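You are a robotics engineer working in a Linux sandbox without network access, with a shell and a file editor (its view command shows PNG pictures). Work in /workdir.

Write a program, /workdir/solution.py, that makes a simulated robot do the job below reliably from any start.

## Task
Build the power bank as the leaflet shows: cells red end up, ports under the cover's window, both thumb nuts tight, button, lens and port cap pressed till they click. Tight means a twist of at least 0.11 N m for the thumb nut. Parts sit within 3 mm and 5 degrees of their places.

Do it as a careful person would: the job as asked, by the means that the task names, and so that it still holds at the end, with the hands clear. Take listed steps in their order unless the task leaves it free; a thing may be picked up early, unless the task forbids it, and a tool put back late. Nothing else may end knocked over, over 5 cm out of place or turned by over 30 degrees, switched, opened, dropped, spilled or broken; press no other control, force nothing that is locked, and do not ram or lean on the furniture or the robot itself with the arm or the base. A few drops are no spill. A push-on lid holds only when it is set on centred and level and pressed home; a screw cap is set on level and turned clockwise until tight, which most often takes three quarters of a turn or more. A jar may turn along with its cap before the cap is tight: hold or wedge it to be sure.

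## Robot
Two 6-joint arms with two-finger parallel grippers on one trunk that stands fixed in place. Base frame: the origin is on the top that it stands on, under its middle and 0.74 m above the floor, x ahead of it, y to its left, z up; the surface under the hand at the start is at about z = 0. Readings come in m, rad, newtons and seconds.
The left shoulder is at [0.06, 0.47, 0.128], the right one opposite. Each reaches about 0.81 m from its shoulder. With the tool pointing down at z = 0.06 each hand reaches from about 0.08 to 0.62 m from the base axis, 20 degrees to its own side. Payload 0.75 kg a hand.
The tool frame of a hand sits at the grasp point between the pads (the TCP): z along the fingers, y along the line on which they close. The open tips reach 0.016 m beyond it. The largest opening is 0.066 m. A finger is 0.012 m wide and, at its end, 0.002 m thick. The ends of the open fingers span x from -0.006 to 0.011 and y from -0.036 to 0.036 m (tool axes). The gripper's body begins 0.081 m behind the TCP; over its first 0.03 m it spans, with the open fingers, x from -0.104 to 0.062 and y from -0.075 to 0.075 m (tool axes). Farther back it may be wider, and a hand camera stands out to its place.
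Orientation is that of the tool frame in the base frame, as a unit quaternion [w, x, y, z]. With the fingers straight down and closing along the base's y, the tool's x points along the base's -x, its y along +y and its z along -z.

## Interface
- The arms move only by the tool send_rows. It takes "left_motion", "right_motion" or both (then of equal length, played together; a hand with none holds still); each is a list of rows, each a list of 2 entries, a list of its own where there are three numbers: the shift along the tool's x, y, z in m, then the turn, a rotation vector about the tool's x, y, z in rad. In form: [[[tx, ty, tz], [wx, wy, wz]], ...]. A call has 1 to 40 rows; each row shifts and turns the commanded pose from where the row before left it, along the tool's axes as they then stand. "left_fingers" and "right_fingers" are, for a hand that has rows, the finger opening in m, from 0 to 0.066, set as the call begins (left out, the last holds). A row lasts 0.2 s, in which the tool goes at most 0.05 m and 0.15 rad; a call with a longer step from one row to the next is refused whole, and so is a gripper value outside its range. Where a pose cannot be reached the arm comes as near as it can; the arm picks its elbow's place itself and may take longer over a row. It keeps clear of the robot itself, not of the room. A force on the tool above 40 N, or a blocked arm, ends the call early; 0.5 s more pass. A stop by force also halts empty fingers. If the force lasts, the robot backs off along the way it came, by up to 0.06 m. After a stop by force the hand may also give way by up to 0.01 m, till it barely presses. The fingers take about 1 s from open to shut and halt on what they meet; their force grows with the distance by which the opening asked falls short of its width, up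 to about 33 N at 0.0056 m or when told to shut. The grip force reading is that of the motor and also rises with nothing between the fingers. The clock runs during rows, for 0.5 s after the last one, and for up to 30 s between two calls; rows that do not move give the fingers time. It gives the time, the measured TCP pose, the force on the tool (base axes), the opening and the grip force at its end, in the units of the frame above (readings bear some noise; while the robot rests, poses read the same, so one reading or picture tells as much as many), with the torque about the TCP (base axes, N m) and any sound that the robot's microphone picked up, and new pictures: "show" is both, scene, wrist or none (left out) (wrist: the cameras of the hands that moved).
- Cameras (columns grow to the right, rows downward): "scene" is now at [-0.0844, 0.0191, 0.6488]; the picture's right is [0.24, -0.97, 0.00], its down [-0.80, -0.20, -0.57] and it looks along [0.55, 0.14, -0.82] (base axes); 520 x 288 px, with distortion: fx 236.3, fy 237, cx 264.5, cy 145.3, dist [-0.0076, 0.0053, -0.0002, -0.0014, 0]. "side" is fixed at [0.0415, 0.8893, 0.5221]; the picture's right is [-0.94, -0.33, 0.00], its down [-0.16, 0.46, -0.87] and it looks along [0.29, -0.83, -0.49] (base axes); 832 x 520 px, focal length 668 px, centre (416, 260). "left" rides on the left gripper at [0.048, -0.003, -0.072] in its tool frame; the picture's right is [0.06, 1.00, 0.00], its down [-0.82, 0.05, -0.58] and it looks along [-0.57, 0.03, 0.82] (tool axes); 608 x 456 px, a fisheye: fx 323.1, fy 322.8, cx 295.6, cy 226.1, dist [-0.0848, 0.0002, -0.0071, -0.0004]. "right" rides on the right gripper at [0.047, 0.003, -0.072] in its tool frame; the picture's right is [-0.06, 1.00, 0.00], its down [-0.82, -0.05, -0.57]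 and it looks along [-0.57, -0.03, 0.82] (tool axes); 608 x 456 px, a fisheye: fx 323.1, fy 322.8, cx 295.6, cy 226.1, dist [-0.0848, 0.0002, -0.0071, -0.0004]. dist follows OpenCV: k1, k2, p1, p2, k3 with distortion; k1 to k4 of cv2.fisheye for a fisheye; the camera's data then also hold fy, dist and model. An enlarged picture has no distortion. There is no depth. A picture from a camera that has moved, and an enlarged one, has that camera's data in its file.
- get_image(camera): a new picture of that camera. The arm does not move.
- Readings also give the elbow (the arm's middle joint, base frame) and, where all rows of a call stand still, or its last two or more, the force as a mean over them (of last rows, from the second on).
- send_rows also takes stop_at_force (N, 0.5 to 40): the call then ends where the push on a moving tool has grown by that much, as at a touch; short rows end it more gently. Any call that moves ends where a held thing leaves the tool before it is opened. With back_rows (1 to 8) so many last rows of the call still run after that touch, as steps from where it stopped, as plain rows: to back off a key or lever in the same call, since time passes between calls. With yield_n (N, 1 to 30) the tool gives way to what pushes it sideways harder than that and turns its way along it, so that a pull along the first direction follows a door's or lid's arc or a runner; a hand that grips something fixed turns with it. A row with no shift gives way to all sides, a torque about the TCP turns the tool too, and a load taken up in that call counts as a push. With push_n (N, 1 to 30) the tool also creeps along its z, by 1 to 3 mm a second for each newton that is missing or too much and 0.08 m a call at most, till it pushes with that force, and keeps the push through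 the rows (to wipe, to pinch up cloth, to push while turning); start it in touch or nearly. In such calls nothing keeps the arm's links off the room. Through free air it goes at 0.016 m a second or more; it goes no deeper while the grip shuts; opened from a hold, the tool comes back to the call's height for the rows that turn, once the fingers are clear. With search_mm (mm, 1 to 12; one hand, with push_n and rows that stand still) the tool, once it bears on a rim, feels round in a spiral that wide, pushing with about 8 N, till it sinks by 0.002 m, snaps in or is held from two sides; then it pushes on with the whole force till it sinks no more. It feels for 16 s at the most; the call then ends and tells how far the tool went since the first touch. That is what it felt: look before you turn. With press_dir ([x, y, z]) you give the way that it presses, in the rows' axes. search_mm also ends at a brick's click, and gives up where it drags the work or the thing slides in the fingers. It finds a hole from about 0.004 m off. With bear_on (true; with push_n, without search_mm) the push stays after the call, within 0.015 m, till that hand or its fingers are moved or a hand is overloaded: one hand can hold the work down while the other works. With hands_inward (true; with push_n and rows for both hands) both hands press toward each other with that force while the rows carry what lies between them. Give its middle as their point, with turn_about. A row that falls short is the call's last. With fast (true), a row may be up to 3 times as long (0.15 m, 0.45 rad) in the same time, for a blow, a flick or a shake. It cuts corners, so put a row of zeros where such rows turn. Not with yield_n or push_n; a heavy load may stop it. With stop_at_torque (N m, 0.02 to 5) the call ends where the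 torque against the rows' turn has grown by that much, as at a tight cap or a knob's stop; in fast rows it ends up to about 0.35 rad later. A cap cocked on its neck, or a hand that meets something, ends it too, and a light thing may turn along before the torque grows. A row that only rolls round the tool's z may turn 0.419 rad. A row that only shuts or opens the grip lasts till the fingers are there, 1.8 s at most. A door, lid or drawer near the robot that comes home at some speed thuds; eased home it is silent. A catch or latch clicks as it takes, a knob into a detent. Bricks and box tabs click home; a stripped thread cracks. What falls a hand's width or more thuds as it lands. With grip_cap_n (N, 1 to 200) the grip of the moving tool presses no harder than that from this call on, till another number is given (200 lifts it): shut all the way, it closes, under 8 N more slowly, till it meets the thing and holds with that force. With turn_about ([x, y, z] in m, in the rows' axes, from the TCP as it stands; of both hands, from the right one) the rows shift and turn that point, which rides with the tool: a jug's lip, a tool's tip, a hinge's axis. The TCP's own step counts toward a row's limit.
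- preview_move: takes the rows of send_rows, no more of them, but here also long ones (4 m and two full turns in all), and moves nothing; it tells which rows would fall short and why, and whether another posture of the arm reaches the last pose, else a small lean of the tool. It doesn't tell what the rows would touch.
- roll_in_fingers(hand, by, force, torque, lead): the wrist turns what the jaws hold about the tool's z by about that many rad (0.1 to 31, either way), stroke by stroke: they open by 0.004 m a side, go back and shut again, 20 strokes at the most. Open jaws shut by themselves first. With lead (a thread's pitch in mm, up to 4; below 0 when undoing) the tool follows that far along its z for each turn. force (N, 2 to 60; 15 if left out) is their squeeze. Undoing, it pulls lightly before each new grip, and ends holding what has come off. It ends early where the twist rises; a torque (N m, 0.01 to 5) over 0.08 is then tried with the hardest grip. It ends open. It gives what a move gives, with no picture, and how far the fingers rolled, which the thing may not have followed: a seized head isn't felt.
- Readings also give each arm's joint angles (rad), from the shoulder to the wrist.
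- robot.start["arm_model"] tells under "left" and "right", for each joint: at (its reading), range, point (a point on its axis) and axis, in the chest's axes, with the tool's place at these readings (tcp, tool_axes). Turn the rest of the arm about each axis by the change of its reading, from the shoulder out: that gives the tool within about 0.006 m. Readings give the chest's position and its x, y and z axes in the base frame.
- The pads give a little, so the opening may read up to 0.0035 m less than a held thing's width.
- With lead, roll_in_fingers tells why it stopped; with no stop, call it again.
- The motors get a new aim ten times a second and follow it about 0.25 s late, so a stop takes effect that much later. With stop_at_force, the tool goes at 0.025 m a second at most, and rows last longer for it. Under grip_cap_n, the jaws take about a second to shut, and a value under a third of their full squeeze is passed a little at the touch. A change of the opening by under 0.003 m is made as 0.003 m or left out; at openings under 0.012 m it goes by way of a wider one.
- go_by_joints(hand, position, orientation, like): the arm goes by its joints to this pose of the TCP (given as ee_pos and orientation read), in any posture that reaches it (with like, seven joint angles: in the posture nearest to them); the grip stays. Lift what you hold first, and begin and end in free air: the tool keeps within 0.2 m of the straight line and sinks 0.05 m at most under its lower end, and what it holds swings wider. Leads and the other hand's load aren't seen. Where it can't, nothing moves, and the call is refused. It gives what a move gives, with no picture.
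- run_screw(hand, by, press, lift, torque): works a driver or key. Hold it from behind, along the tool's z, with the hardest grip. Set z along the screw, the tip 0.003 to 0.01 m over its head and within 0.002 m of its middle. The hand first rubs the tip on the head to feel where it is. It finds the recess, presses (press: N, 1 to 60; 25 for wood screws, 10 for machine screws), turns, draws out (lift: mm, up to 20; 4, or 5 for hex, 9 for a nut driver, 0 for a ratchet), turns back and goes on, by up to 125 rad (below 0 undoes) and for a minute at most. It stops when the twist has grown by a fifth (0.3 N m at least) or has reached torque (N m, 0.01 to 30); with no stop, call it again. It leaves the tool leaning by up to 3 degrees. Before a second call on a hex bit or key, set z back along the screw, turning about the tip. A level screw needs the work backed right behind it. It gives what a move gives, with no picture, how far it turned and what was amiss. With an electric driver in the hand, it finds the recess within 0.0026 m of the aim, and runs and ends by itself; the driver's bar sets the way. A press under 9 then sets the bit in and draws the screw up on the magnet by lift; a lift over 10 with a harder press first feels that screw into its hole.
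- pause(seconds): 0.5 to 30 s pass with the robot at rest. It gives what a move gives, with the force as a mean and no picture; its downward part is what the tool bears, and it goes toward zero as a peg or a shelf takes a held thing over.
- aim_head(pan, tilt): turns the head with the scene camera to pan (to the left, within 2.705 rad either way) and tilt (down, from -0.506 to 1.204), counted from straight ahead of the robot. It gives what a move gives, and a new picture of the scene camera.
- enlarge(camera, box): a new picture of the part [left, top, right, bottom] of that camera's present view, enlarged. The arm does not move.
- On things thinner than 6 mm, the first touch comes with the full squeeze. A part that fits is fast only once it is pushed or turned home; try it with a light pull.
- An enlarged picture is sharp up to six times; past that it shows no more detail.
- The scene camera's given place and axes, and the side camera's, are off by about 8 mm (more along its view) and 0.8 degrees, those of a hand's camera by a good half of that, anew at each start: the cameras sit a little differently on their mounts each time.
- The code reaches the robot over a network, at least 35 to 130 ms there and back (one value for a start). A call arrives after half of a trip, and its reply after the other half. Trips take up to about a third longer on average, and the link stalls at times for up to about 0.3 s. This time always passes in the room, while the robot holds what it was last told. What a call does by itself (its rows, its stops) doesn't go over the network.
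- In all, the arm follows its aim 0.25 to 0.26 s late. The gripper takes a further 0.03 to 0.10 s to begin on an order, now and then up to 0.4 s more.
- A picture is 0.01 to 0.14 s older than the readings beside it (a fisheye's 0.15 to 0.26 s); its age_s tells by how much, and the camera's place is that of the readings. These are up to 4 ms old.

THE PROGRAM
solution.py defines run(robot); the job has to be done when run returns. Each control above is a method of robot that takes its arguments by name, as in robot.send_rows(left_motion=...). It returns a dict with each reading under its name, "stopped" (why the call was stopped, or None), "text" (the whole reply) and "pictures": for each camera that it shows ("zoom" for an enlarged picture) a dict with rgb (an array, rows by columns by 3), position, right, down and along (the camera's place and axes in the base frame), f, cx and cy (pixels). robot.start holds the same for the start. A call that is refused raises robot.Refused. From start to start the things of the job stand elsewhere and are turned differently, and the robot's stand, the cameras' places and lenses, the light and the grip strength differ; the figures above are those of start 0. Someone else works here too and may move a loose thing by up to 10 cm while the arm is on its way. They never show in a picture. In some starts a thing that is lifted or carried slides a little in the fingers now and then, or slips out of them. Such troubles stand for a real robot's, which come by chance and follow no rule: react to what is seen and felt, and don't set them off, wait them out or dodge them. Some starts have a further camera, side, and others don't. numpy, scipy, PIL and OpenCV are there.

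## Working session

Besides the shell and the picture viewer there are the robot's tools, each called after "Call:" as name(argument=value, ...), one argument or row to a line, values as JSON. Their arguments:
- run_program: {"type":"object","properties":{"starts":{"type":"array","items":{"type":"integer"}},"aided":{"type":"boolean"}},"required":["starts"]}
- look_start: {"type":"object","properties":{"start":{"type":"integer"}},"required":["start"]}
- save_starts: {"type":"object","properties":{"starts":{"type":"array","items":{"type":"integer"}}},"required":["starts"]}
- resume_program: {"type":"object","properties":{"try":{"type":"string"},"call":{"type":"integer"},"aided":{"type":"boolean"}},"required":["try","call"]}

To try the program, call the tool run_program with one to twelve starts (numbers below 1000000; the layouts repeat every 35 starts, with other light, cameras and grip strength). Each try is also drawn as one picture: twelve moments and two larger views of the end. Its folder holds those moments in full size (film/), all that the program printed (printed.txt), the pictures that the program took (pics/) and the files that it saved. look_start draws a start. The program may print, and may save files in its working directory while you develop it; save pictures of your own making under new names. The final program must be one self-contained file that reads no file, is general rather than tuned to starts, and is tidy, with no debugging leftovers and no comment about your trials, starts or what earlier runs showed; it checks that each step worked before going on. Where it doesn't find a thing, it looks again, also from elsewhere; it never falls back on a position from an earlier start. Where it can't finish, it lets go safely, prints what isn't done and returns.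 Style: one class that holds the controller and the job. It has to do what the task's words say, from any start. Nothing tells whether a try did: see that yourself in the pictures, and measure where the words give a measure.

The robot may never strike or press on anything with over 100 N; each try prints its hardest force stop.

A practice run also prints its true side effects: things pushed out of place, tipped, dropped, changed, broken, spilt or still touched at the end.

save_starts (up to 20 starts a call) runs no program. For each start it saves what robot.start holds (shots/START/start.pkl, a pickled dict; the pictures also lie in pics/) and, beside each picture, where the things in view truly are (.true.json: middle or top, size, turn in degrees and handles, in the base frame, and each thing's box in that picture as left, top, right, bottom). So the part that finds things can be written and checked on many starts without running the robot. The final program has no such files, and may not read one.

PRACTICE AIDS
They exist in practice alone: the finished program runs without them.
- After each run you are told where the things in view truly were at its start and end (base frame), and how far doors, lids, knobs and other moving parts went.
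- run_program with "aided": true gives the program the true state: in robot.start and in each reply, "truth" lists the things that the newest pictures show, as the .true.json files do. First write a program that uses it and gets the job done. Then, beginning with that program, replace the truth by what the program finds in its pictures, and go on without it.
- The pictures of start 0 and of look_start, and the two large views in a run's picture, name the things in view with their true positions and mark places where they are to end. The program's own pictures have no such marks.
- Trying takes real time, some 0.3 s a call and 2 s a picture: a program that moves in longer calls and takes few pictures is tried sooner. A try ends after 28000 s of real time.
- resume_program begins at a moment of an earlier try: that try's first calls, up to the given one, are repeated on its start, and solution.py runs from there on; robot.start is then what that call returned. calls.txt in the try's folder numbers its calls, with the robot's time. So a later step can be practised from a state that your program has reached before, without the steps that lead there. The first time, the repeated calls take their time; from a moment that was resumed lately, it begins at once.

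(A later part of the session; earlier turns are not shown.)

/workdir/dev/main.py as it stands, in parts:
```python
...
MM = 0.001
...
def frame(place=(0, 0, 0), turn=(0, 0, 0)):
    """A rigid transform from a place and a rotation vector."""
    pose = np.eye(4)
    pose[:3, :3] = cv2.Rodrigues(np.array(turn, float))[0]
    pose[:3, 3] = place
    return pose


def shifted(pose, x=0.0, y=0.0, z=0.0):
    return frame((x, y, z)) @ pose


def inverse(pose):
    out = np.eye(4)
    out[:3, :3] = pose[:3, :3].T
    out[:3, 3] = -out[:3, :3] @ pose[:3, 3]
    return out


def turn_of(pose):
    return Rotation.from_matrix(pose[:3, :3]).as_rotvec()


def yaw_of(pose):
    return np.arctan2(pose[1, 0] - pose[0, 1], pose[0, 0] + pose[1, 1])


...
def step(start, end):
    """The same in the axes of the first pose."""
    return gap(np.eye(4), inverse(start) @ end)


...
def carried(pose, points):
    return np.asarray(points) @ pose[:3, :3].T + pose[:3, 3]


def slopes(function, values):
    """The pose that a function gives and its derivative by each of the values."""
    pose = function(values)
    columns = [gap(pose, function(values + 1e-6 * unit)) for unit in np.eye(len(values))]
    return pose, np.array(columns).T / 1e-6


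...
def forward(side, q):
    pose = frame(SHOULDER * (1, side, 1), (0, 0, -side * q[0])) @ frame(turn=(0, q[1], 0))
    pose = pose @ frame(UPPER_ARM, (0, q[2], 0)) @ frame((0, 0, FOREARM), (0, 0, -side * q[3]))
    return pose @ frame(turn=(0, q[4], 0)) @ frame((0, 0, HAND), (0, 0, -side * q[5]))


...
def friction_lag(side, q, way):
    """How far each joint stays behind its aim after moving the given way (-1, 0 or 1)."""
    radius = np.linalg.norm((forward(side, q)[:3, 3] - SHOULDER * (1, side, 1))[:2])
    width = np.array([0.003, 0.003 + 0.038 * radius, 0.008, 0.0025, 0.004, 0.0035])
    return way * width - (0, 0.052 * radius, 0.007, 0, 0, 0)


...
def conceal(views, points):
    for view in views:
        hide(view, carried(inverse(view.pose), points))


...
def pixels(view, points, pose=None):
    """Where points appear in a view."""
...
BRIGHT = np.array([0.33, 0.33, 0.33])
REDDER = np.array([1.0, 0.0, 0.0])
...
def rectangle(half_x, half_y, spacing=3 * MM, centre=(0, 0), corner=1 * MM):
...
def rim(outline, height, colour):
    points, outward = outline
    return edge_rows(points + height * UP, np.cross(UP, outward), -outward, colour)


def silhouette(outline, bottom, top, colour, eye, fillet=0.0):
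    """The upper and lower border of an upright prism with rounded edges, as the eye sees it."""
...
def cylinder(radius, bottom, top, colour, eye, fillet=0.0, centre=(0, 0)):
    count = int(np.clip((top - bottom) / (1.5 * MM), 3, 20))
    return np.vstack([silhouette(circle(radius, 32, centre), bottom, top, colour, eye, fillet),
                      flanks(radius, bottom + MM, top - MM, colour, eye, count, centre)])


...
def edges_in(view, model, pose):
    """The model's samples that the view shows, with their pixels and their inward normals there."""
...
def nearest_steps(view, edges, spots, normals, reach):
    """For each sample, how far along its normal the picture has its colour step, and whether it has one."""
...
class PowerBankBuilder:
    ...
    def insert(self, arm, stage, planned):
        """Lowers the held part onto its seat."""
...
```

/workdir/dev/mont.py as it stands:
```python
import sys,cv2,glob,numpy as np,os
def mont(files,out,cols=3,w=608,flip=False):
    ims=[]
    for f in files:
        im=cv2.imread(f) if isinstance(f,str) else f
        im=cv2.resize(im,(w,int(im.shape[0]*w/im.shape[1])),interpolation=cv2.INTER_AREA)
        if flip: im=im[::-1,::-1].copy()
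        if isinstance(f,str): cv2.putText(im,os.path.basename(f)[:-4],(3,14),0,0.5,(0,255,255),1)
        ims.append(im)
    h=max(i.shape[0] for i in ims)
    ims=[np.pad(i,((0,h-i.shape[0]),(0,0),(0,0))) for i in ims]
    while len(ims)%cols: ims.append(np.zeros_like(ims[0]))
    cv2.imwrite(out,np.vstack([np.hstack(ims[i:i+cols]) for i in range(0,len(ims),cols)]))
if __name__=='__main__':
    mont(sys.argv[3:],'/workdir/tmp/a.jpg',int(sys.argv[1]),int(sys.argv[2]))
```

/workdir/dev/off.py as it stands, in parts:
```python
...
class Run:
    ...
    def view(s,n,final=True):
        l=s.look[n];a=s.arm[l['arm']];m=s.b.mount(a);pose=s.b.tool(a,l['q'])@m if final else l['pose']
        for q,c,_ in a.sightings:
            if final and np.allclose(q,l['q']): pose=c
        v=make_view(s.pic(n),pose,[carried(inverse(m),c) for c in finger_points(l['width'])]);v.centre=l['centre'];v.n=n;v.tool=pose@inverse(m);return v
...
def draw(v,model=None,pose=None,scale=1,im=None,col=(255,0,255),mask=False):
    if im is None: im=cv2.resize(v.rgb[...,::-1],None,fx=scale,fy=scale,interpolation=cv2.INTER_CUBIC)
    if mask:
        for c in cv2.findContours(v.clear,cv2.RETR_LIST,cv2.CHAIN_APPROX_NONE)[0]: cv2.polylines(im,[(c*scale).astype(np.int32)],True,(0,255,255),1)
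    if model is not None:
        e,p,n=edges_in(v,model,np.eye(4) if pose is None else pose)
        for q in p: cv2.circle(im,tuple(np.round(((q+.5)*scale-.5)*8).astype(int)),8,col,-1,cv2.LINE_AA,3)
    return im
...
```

View /workdir/tmp/a.jpg

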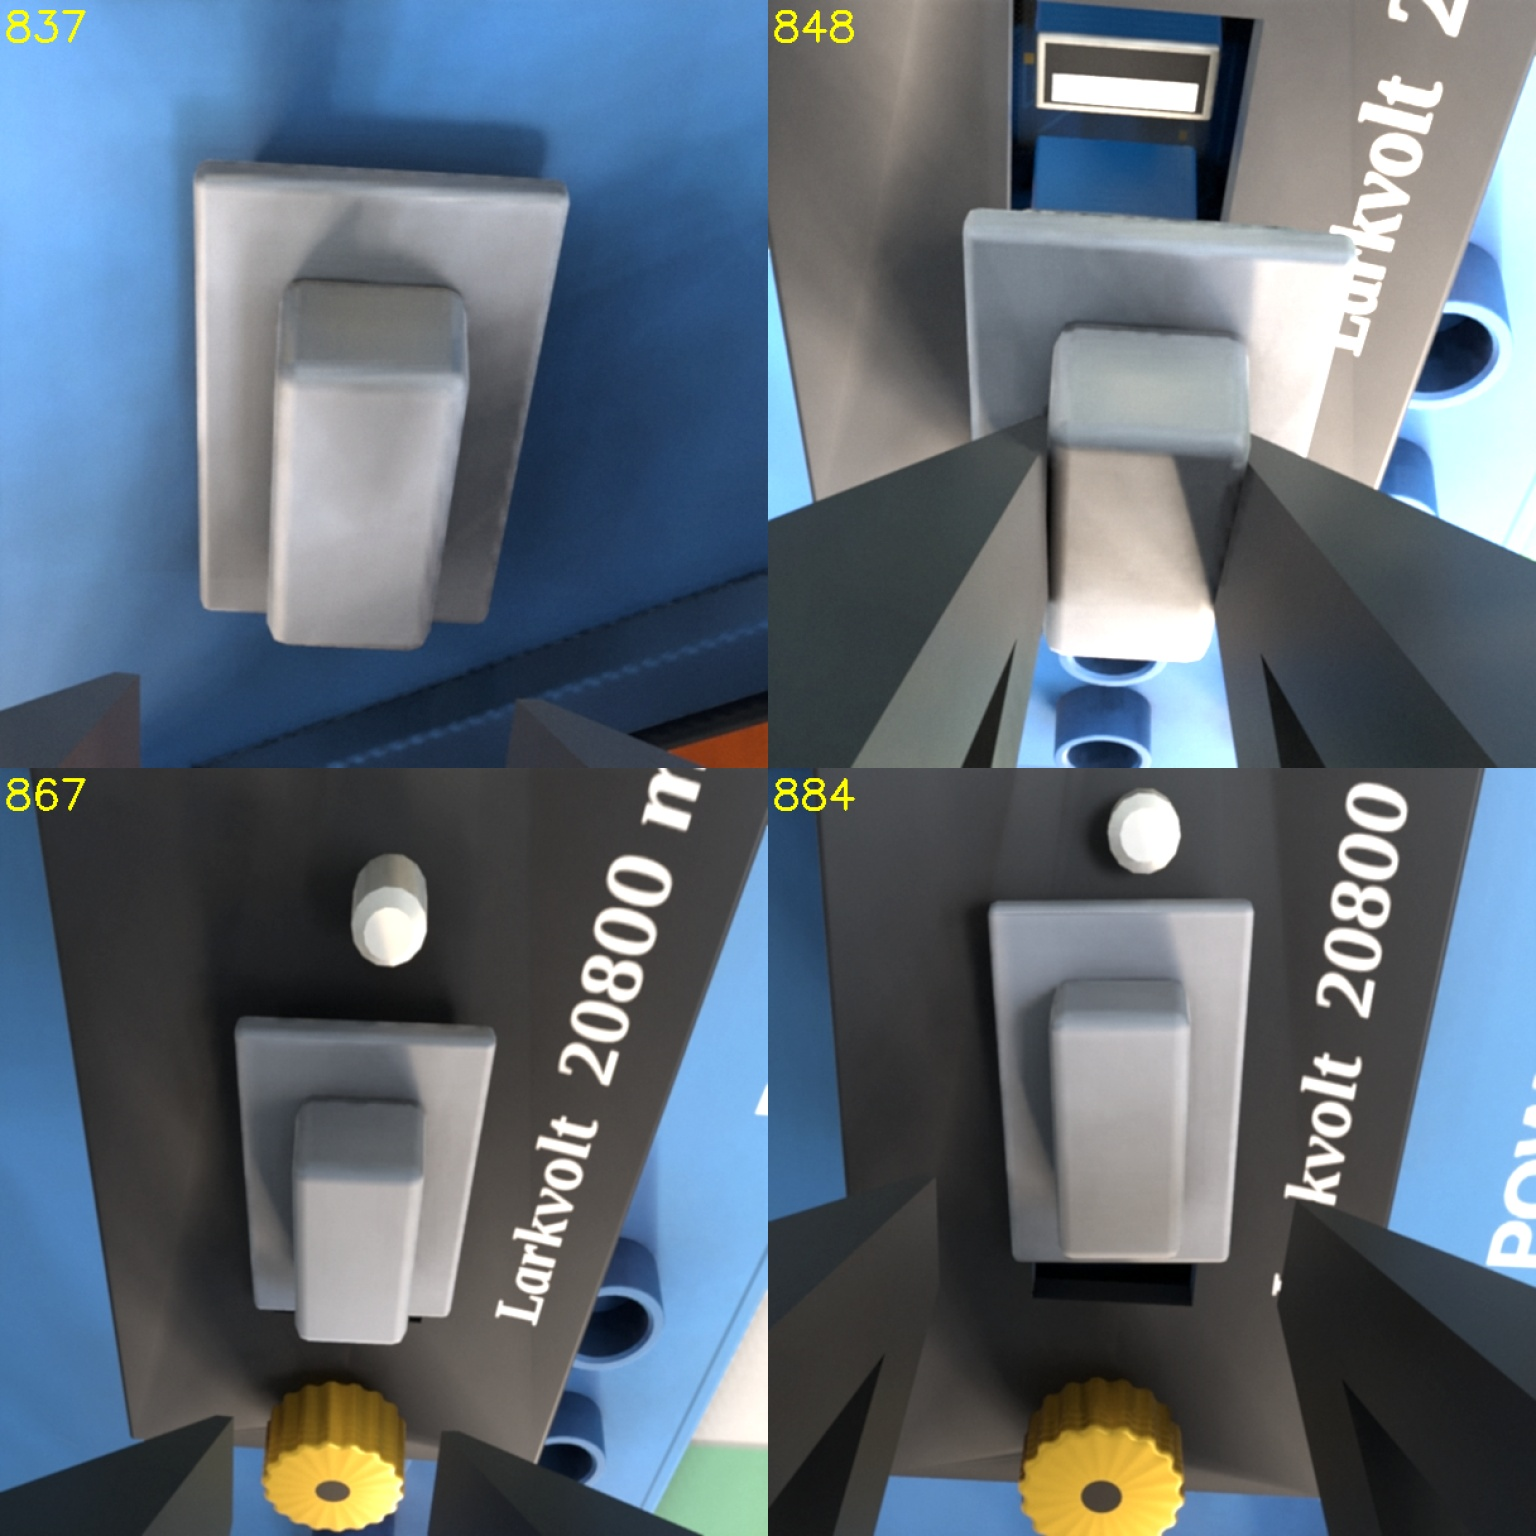

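```bash
cd /workdir; cat > dev/pfit.py <<'EOF'
from off import *
def pfit(groups,model,p0,sd,reach=(1.2,.8,.5,.3,.3)):
    """groups: [views,pose,spread]; model(p)->edges fn; p in mm"""
    p=np.array(p0,float);n=len(p)
    for rc in reach:
        N=n+6*len(groups);A=np.zeros((N,N));b=np.zeros(N);A[:n,:n]=np.diag(np.array(sd,float)**-2);b[:n]=A[:n,:n]@(np.array(p0)-p);st=[]
        for gi,g in enumerate(groups):
            views,pose,spread=g[:3]
            if len(g)==3: g.append(pose)
            sl=slice(n+6*gi,n+6*gi+6);ax=np.kron(np.eye(2),pose[:3,:3]);pr=ax.T@np.diag(np.array(spread,float)**-2)@ax;A[sl,sl]+=pr;b[sl]-=pr@step(g[3],pose)
            for v in views:
                cam=inverse(pose)@v.pose;E=model(p)(cam[:3,3]);e,s,nr=edges_in(v,model(p),pose)
                if not len(e): continue
                idx=[np.flatnonzero((E==x).all(1))[0] for x in e];sc=v.focal[0]/np.median(np.linalg.norm(e[:,:3]-cam[:3,3],axis=1))*MM
                w=1.5+rc*sc;miss,ok=nearest_steps(v,e,s,nr,w);J=np.zeros((len(e),N))
                for i in range(n):
                    E2=model(p+np.eye(n)[i]*1e-5)(cam[:3,3]);J[:,i]=((pixels(v,E2[idx,:3],cam)-s)*nr).sum(1)/1e-5
                m=pixels(v,e[:,None,:3]+1e-5*np.eye(3),cam)-s[:,None];sp=(m*nr[:,None]).sum(2)/1e-5;J[:,sl]=np.c_[sp,np.cross(e[:,:3],sp)]
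                W=ok/(1+(3*miss/w)**2)/(.15*sc+.5)**2;A+=J.T@(J*W[:,None]);b+=J.T@(W*miss);st.append('%.2f'%np.mean(ok&(abs(miss)<.2*sc+.5)))
        d=np.linalg.solve(A,b);p+=d[:n]
        for gi,g in enumerate(groups): x=d[n+6*gi:n+6*gi+6];g[1]=g[1]@frame(x[:3],x[3:])
    print(p,np.sqrt(np.diag(np.linalg.inv(A)))[:n],st);return p
EOF
cat > tmp/m.py <<'EOF'
import sys;sys.path.insert(0,'/workdir/dev')
from pfit import *
r=Run('035_start0');F={f[0]:f for f in r.fits};V={n:r.view(n,False) for n in(837,848,862,867,884,890,949,954)}
def model(p):
    a,b,z0,z1,c,d,h=np.array(p)*MM
    def m(eye):
        rib=silhouette(rectangle(c,d,2*MM,corner=2*MM),z1-2*MM,h,REDDER,eye,1*MM);rib=rib[rib[:,2]>z1+2*MM]
        hit=rib[:,:3]+(rib[:,:3]-eye)*((rib[:,2]-z1)/(eye[2]-rib[:,2]))[:,None]
        rib=rib[(abs(hit[:,0])>a+.5*MM)|(abs(hit[:,1])>b+.5*MM)]
        fl=silhouette(rectangle(a,b,1.5*MM),z0,z1,REDDER,eye,.5*MM)
        up=fl[:,:3]+(eye-fl[:,:3])*((h-fl[:,2])/(eye[2]-fl[:,2]))[:,None];fl=fl[(abs(up[:,0])>c+.5*MM)|(abs(up[:,1])>d+.5*MM)]
        foot=rim(rectangle(c,d,2*MM,corner=2*MM),z1,-BRIGHT);foot=foot[((foot[:,:3]-eye)*foot[:,6:9]).sum(1)>.3*eye[2]]
        return np.vstack([fl,rib,foot])
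    return m
lv=(.002,.002,.0003,.003,.003,.1)
def level(T,z): return frame((*T[:2,3],z),(0,0,yaw_of(T)))
G=[[[V[837]],level(F[837][2],.008),lv],[[V[867]],shifted(level(F[867][2],.112),y=-.001),(.002,.002,.002,.03,.03,.1)],[[V[884]],shifted(level(F[884][2],.112),y=-.005),(.002,.002,.001,.01,.01,.1)],[[V[848]],shifted(F[848][2],y=-.0012),(.002,.002,.002,.03,.03,.1)]]
p=pfit(G,model,(11.5,18,3.8,5.8,6,12,15.5),(1,1,.3,.3,.5,1,.5),(2,1.5,1,.8,.5,.3,.3,.3))
for g in G: print(1000*g[1][:3,3],1000*turn_of(inverse(level(g[1],0))@g[1]))
mont([draw(g[0][0],model(p),g[1]) for g in G],'/workdir/tmp/a.jpg',2,608)
EOF
python3 tmp/m.py
```

```text
[11.5  17.4   3.38  6.    5.94 11.54 15.85] [0.05 0.12 0.24 0.26 0.1  0.17 0.24] ['0.92', '1.00', '1.00', '0.86']
[376.13 160.67   7.98] [-1.28  0.03  0.  ]
[307.8  184.31 110.96] [70.5   0.69  0.  ]
[308.72 179.72 111.32] [13.5  -1.38  0.  ]
[305.82 187.21 135.25] [ -1.96 -15.94  -0.  ]
```

View /workdir/tmp/a.jpg

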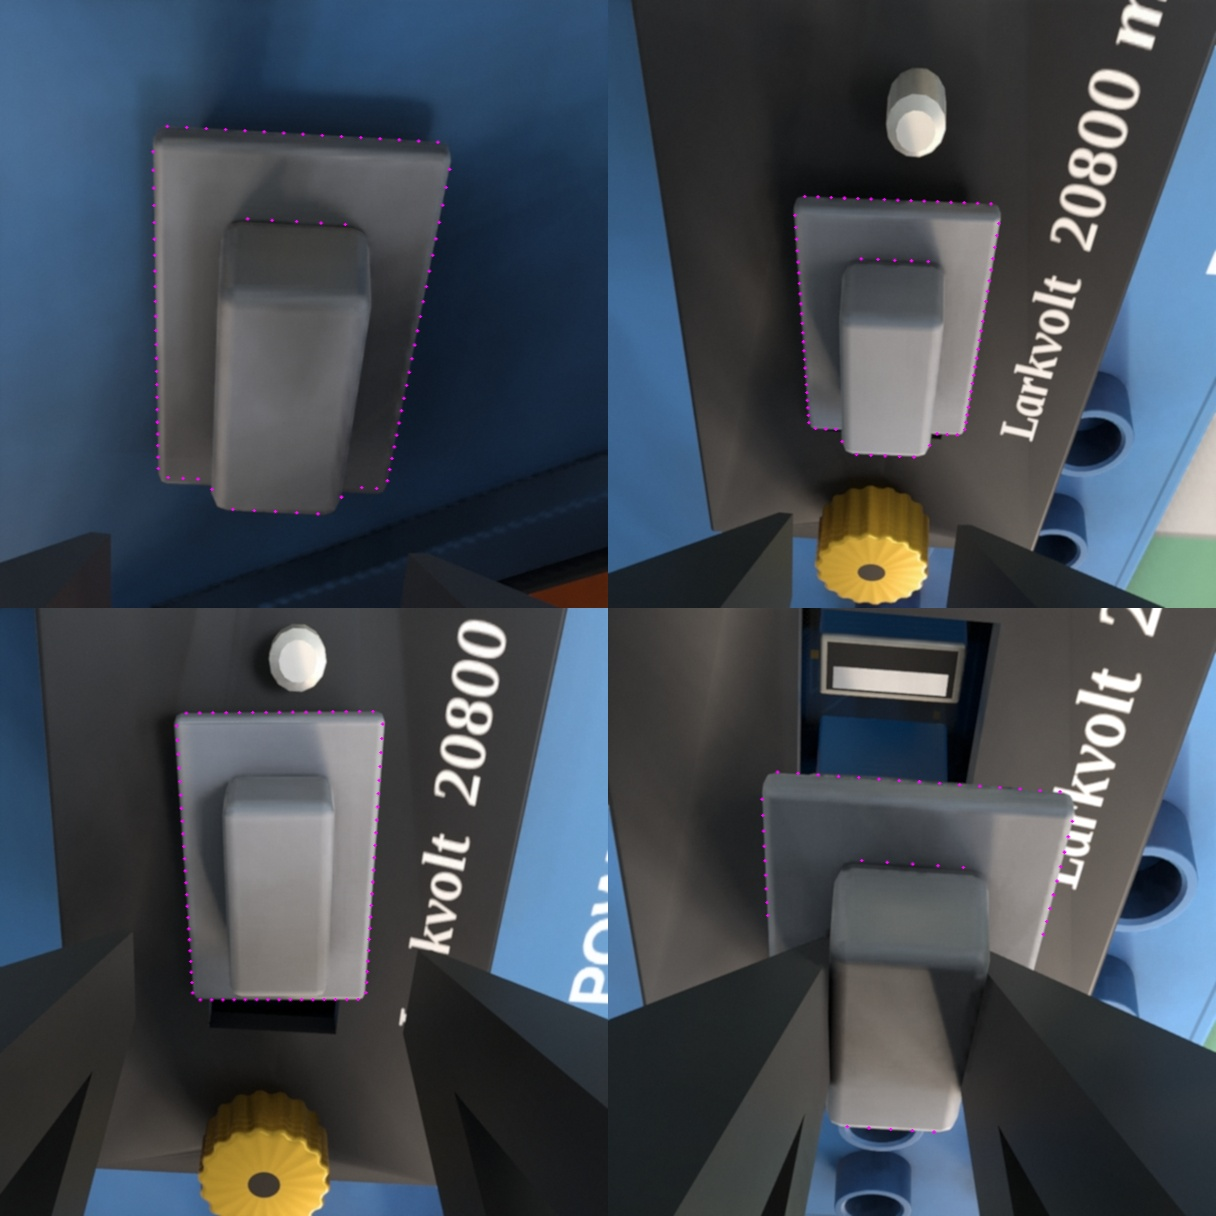

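```bash
cd /workdir; cat > tmp/m.py <<'EOF'
import sys;sys.path.insert(0,'/workdir/dev')
from pfit import *
r=Run('035_start0');V={n:r.view(n,False) for n in(646,647,704,832,833,847,848,849,862,867,954)}
for v in V.values(): v.any_step=0
def model(p):
    rb,rl,zt,f,yb,yl,zc,wx,wy,wc,a,b=np.array(p)*MM
    def m(eye):
        return np.vstack([silhouette(rectangle(a,b,corner=2*MM),0,zc,BLACK,eye),cylinder(rb,zc,zt,BRIGHT,eye,f,(0,yb)),cylinder(rl,zc,zt,BRIGHT,eye,f,(0,yl)),rim(rectangle(wx,wy,1.5*MM,(0,wc)),zc,-REDDER)])
    return m
lv=(.002,.002,.0003,.002,.002,.03)
T=frame((.3075,.1705,.108));T2=frame((.307,.1705,.108),(0,0,-.02))
for n in(848,849): conceal([V[n]],carried([f for f in r.fits if f[0]==848][0][2],CAP.skin*1.15))
G=[[[V[647]],T,lv],[[V[704]],T,lv],[[V[833]],T,lv],[[V[848],V[849]],T2,lv]]
p=pfit(G,model,(3,4.5,11,1.5,-12,-30,4,9,15,18,29,61),(.3,.3,.3,1,1,1,.5,1,1,1,.3,.3),(2,1.5,1,.8,.5,.3,.3,.3))
for g in G: print(1000*g[1][:3,3],1000*turn_of(g[1]))
mont([draw(g[0][k],model(p),g[1]) for g,k in((G[0],0),(G[2],0),(G[3],0),(G[3],1))],'/workdir/tmp/a.jpg',2,760)
EOF
python3 tmp/m.py
```

```text
[  3.08   4.52  10.67   0.39 -11.94 -29.8    5.28   8.64  15.    18.13  28.56  60.55] [0.03 0.03 0.14 0.14 0.06 0.08 0.16 0.04 0.05 0.07 0.08 0.11] ['0.92', '0.86', '0.86', '0.74', '0.89']
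[307.   169.16 107.77] [0.62 2.64 0.69]
[306.19 170.56 107.81] [ 0.22 -0.07 -2.43]
[306.96 170.6  107.87] [ -0.18   0.05 -19.07]
[307.43 169.84 108.18] [ -1.03  -0.12 -21.67]
```

View /workdir/tmp/a.jpg

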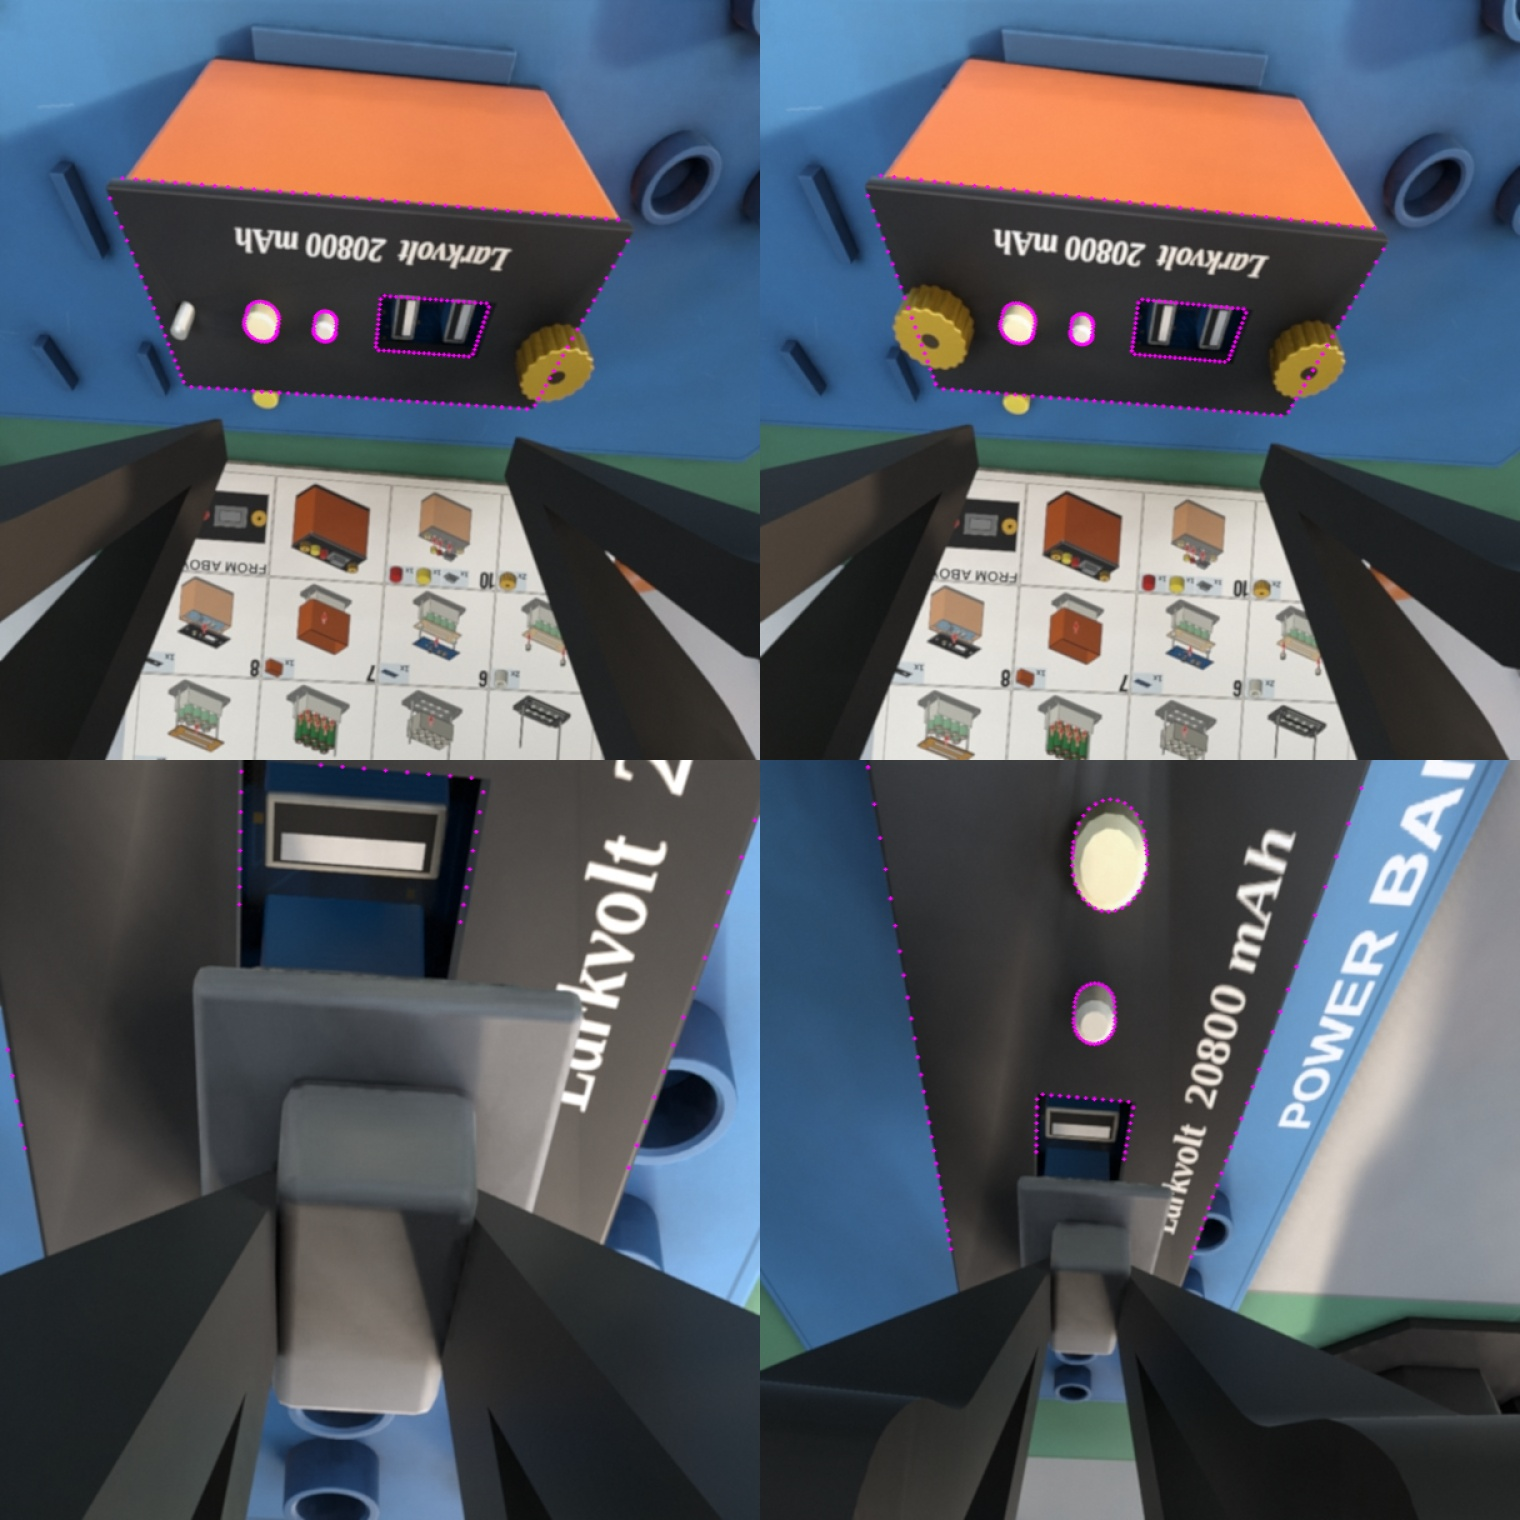

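```bash
cd /workdir; cat > tmp/m.py <<'EOF'
import sys;sys.path.insert(0,'/workdir/dev')
from pfit import *
r=Run('035_start0');F={f[0]:f for f in r.fits};V={n:r.view(n,False) for n in(646,647,704,832,833,837,847,848,849,862,867,884,890,949,954)}
for v in V.values(): v.any_step=0
def cap(p):
    a,b,z0,z1,c,d,h=np.array(p)*MM
    def m(eye):
        rib=silhouette(rectangle(c,d,2*MM,corner=2*MM),z1-2*MM,h,REDDER,eye,1*MM);rib=rib[rib[:,2]>z1+2*MM]
        hit=rib[:,:3]+(rib[:,:3]-eye)*((rib[:,2]-z1)/(eye[2]-rib[:,2]))[:,None]
        rib=rib[(abs(hit[:,0])>a+.5*MM)|(abs(hit[:,1])>b+.5*MM)]
        fl=silhouette(rectangle(a,b,1.5*MM),z0,z1,REDDER,eye,.5*MM)
        up=fl[:,:3]+(eye-fl[:,:3])*((h-fl[:,2])/(eye[2]-fl[:,2]))[:,None];fl=fl[(abs(up[:,0])>c+.5*MM)|(abs(up[:,1])>d+.5*MM)]
        foot=rim(rectangle(c,d,2*MM,corner=2*MM),z1,-BRIGHT);foot=foot[((foot[:,:3]-eye)*foot[:,6:9]).sum(1)>.3*eye[2]]
        return np.vstack([fl,rib,foot])
    return m
def level(T,z): return frame((*T[:2,3],z),(0,0,yaw_of(T)))
G=[[[V[837]],level(F[837][2],.008),(.002,.002,.0003,.003,.003,.1)],[[V[867]],shifted(level(F[867][2],.1112),y=-.001)@frame(turn=(.07,0,0)),(.002,.002,.001,.05,.05,.1)],[[V[884],V[890],V[954]],shifted(level(F[884][2],.1112),y=-.005)@frame(turn=(.07,0,0)),(.002,.002,.001,.05,.05,.1)],[[V[848]],shifted(F[848][2],y=-.0012),(.002,.002,.002,.03,.03,.1)]]
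p=pfit(G,cap,(11.5,17.5,3.5,6,6,11.5,16),(.3,1,.5,.5,.1,1,.2),(2,1.5,1,.8,.5,.3,.3,.3))
for g in G: print(1000*g[1][:3,3],1000*turn_of(inverse(level(g[1],0))@g[1]))
def model(p):
    rb,rl,zt,f,yb,yl,zc,wx,wy,wc,zb,ff=np.array(p)*MM
    def m(eye):
        return np.vstack([silhouette(rectangle(.029,.061,corner=2*MM),zb,zc,BLACK,eye,ff),cylinder(rb,zc,zt,BRIGHT,eye,f,(0,yb)),cylinder(rl,zc,zt,BRIGHT,eye,f,(0,yl)),rim(rectangle(wx,wy,1.5*MM,(0,wc)),zc,-REDDER)])
    return m
lv=(.002,.002,.0003,.002,.002,.03)
T=frame((.3075,.1705,.108));T2=frame((.307,.1705,.108),(0,0,-.02))
for n in(848,849): conceal([V[n]],carried(F[848][2],CAP.skin*1.15))
G=[[[V[647]],T,lv],[[V[704]],T,lv],[[V[833]],T,lv],[[V[848],V[849]],T2,lv]]
for s in(0,12,18):
    q=Run('027_start%d'%s);f=[f for f in q.fits if f[1]=='cover'][0];G.append([[q.view(f[0],False)],level(f[2],.020),lv])
p=pfit(G,model,(3,4.5,11,1.,-12,-30,4.5,9,15,18,0,.5),(.3,.3,.2,1,1,1,1,1,1,1,1,.5),(2,1.5,1,.8,.5,.3,.3,.3))
for g in G: print(1000*g[1][:3,3],1000*turn_of(g[1]))
mont([draw(g[0][0],model(p),g[1]) for g in G[-2:]],'/workdir/tmp/a.jpg',2,760)
EOF
python3 tmp/m.py
```

```text
[11.5  16.91  3.82  5.57  5.96 10.52 16.03] [0.04 0.11 0.21 0.24 0.07 0.14 0.17] ['0.84', '0.94', '0.39', '0.72', '0.47', '0.86']
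[376.84 160.23   8.09] [-0.18 -0.32  0.  ]
[307.8  184.59 111.45] [62.13  2.46 -0.  ]
[308.57 181.5  109.94] [ 83.77 -75.21   0.  ]
[305.89 186.39 136.23] [-43.52 -19.92   0.  ]
[  3.06   4.53  10.43   0.11 -11.87 -29.78   5.33   8.54  14.97  18.15  -0.09   1.26] [0.03 0.02 0.13 0.11 0.05 0.06 0.14 0.02 0.04 0.06 0.16 0.13] ['0.88', '0.91', '0.89', '0.90', '0.95', '0.93', '0.91', '0.87']
[307.06 169.13 107.83] [1.12 1.86 1.1 ]
[306.25 170.54 107.87] [ 1.15 -1.59 -1.75]
[307.   170.57 107.96] [  0.75  -1.31 -18.27]
[307.42 169.95 107.86] [ -0.77   0.67 -22.19]
[418.42   9.97  19.95] [-0.2  -1.88  1.72]
[418.01  10.7   19.51] [-0.37 -1.29 -1.77]
[418.42  10.44  19.82] [-1.05  0.05 -0.22]
```

```bash
cd /workdir; grep -H "identify port cap" runs/0[23]*/log.txt | cut -c1-170; cat > tmp/m.py <<'EOF'
import sys,re;sys.path.insert(0,'/workdir/dev')
from pfit import *
def cap(p):
    a,b,z0,z1,c,d,h,f1,f2=np.array(p)*MM
    def m(eye):
        rib=silhouette(rectangle(c,d,2*MM,corner=2*MM),z1-2*MM,h,REDDER,eye,f2);rib=rib[rib[:,2]>z1+2*MM]
        hit=rib[:,:3]+(rib[:,:3]-eye)*((rib[:,2]-z1)/(eye[2]-rib[:,2]))[:,None]
        rib=rib[(abs(hit[:,0])>a+.5*MM)|(abs(hit[:,1])>b+.5*MM)]
        fl=silhouette(rectangle(a,b,1.5*MM),z0,z1,REDDER,eye,f1)
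        up=fl[:,:3]+(eye-fl[:,:3])*((h-fl[:,2])/(eye[2]-fl[:,2]))[:,None];fl=fl[(abs(up[:,0])>c+.5*MM)|(abs(up[:,1])>d+.5*MM)]
        foot=rim(rectangle(c,d,2*MM,corner=2*MM),z1,-BRIGHT);foot=foot[((foot[:,:3]-eye)*foot[:,6:9]).sum(1)>.3*eye[2]]
        return np.vstack([fl,rib,foot])
    return m
def level(T,z): return frame((*T[:2,3],z),(0,0,yaw_of(T)))
G=[];lv=(.002,.002,.0003,.002,.002,.1)
for s in(0,12,13,18):
    q=Run('027_start%d'%s)
    n=int([l for l in open(q.d+'/log.txt') if 'identify port cap' in l][0].split()[0]);P=[p for p in q.parts if p.kind is CAP][0].pose
    for l in [l for l in q.looks if l['n']<=n and l['box'] is not None][-2:]: G.append([[q.view(l['n'],False)],level(P,.008*(P[2,3]>.004)),lv])
r=Run('035_start0');F={f[0]:f for f in r.fits};G.append([[r.view(837,False)],level(F[837][2],.008),lv])
G.append([[r.view(867,False)],shifted(level(F[867][2],.1115),y=-.001)@frame(turn=(.06,0,0)),(.002,.002,.001,.05,.02,.1)])
G.append([[r.view(884,False)],shifted(level(F[884][2],.1115),y=-.005)@frame(turn=(.03,0,0)),(.002,.002,.001,.05,.02,.1)])
G.append([[r.view(848,False)],shifted(F[848][2],y=-.0012),(.002,.002,.002,.03,.03,.1)])
p=pfit(G,cap,(11.5,17.5,3.5,6,6,11.5,16,.5,1),(.3,1,1,1,.1,1,.3,.1,.2),(1.5,1.5,1,.8,.5,.3,.3,.3))
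for g in G: print(1000*g[1][:3,3],1000*turn_of(inverse(level(g[1],0))@g[1]))
mont([draw(g[0][0],cap(p),g[1]) for g in G],'/workdir/tmp/a.jpg',4,450)
EOF
python3 tmp/m.py
```

```text
runs/027_start0/log.txt:110 identify port cap [375.5  161.    15.35] ['port t1 y33 z15 0.76 116', 'port t1 y34 z15 0.76 116', 'port t2 y170 z16 0.75 108']
runs/027_start12/log.txt:111 identify port cap [383.   159.5   15.35] ['port t0 y-41 z15 0.84 150', 'port t0 y-54 z15 0.84 150', 'port t0 y-71 z15 0.84 150']
runs/027_start13/log.txt:118 identify port cap [431.   171.5   15.35] ['port t0 y-78 z15 0.88 166', 'port t0 y-73 z15 0.87 164', 'port t0 y-79 z15 0.87 164']
runs/027_start18/log.txt:110 identify port cap [390.5  111.5   15.35] ['port t4 y-44 z15 0.78 124', 'port t4 y-45 z15 0.78 124', 'port t4 y-45 z15 0.78 122']
[11.46 17.82  4.22  6.3   5.87 11.62 15.74  0.59  1.05] [0.04 0.05 0.29 0.3  0.05 0.08 0.25 0.09 0.19] ['0.98', '0.87', '0.72', '0.91', '1.00', '0.82', '1.00', '0.69', '0.97', '0.94', '1.00', '0.86']
[376.63 161.53   8.21] [ 0.38 -0.09  0.  ]
[375.5  160.99   7.64] [-1.48 -0.21  0.  ]
[382.99 160.45   7.79] [-0.55  0.15  0.  ]
[382.97 159.22   8.07] [0.52 0.04 0.  ]
[430.38 170.08   8.25] [ 0.07  0.08 -0.  ]
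[431.09 169.55   7.6 ] [ 1.26  0.01 -0.  ]
[389.1  111.61   8.14] [0.05 0.1  0.  ]
[389.68 112.52   8.09] [-0.36 -0.04 -0.  ]
[376.27 160.61   8.04] [-0.89  0.12 -0.  ]
[307.81 184.36 110.97] [125.56   2.26   0.  ]
[308.73 179.25 111.72] [96.86 -4.55  0.  ]
[305.85 187.07 135.41] [-11.83 -23.21  -0.  ]
```

View /workdir/tmp/a.jpg

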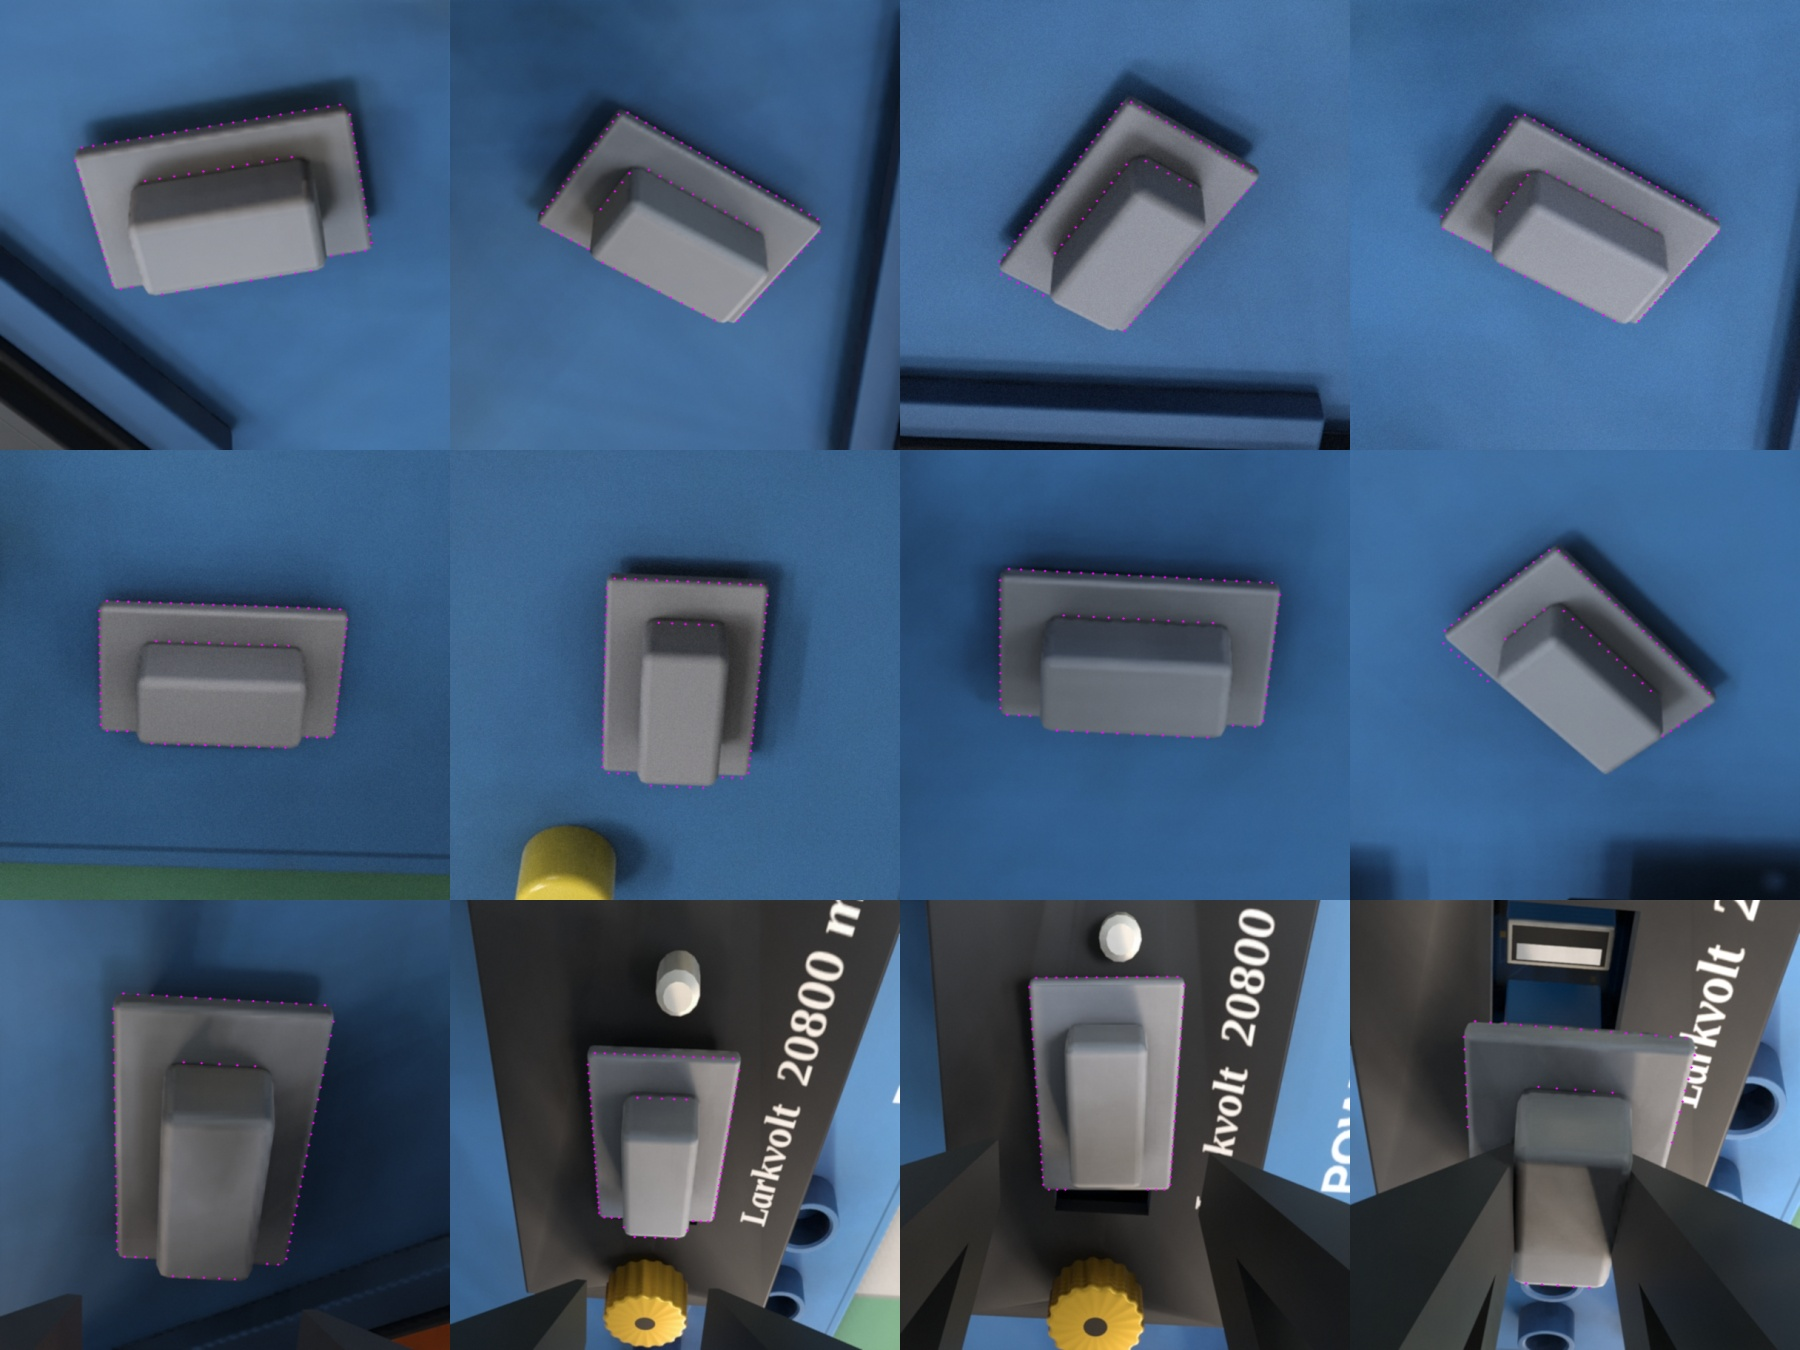

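```bash
cd /workdir; cat > tmp/m.py <<'EOF'
import sys,re;sys.path.insert(0,'/workdir/dev')
from off import *
for name in('027_start0','027_start12','027_start18','034_start0'):
    r=Run(name);C={c[0]:c for c in r.calls};X=[];Y=[];Q=[];adrift=False
    M={m['n']:m for m in r.moves}
    for n in sorted(C):
        c=C[n]
        if c[1]=='go_by_joints' and c[2]['hand']=='left': adrift=False
        if n in M and M[n]['arm']=='left':
            m=M[n]
            if m['stopped'] or 'out of reach' in c[3]['text']: adrift=True
            if adrift or abs(m['q']-m['aims'][-1]).max()>.2 or m['q'][2]<.9: continue
            T,J=slopes(lambda q:forward(1,q),m['q']);W=np.r_[c[3]['left_ft_force'],c[3]['left_ft_torque']]
            Y.append(-J.T@W);X.append(m['aims'][-1]-m['q']);Q.append(friction_lag(1,m['q'],np.zeros(6)))
    X,Y,Q=map(np.array,(X,Y,Q));out=[]
    for i in range(6):
        A=np.c_[X[:,i],np.ones(len(X)),Q[:,1]];k=np.linalg.lstsq(A,Y[:,i],rcond=None)[0];out.append('%.1f(%.2f,%.2f)'%(k[0],np.std(Y[:,i]),np.std(Y[:,i]-A@k)))
    print(name,len(X),*out)
EOF
python3 tmp/m.py
```

```text
027_start0 284 20.7(0.37,0.36) 64.7(1.42,1.03) 200.3(2.24,1.77) -7.8(0.19,0.18) -20.0(1.27,1.26) 1.1(0.03,0.03)
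027_start12 345 5.8(0.41,0.41) 66.8(1.57,1.19) 231.4(2.22,1.60) -5.5(0.21,0.21) -58.9(1.29,1.24) 0.4(0.03,0.03)
027_start18 324 13.7(0.42,0.42) 48.6(1.65,1.45) 250.4(2.91,2.19) -6.3(0.17,0.17) -89.2(1.74,1.67) -0.1(0.03,0.03)
034_start0 418 19.0(0.37,0.36) 104.9(2.94,1.55) 229.3(2.79,1.92) -1.2(0.19,0.19) -36.0(1.81,1.78) 3.3(0.04,0.03)
```

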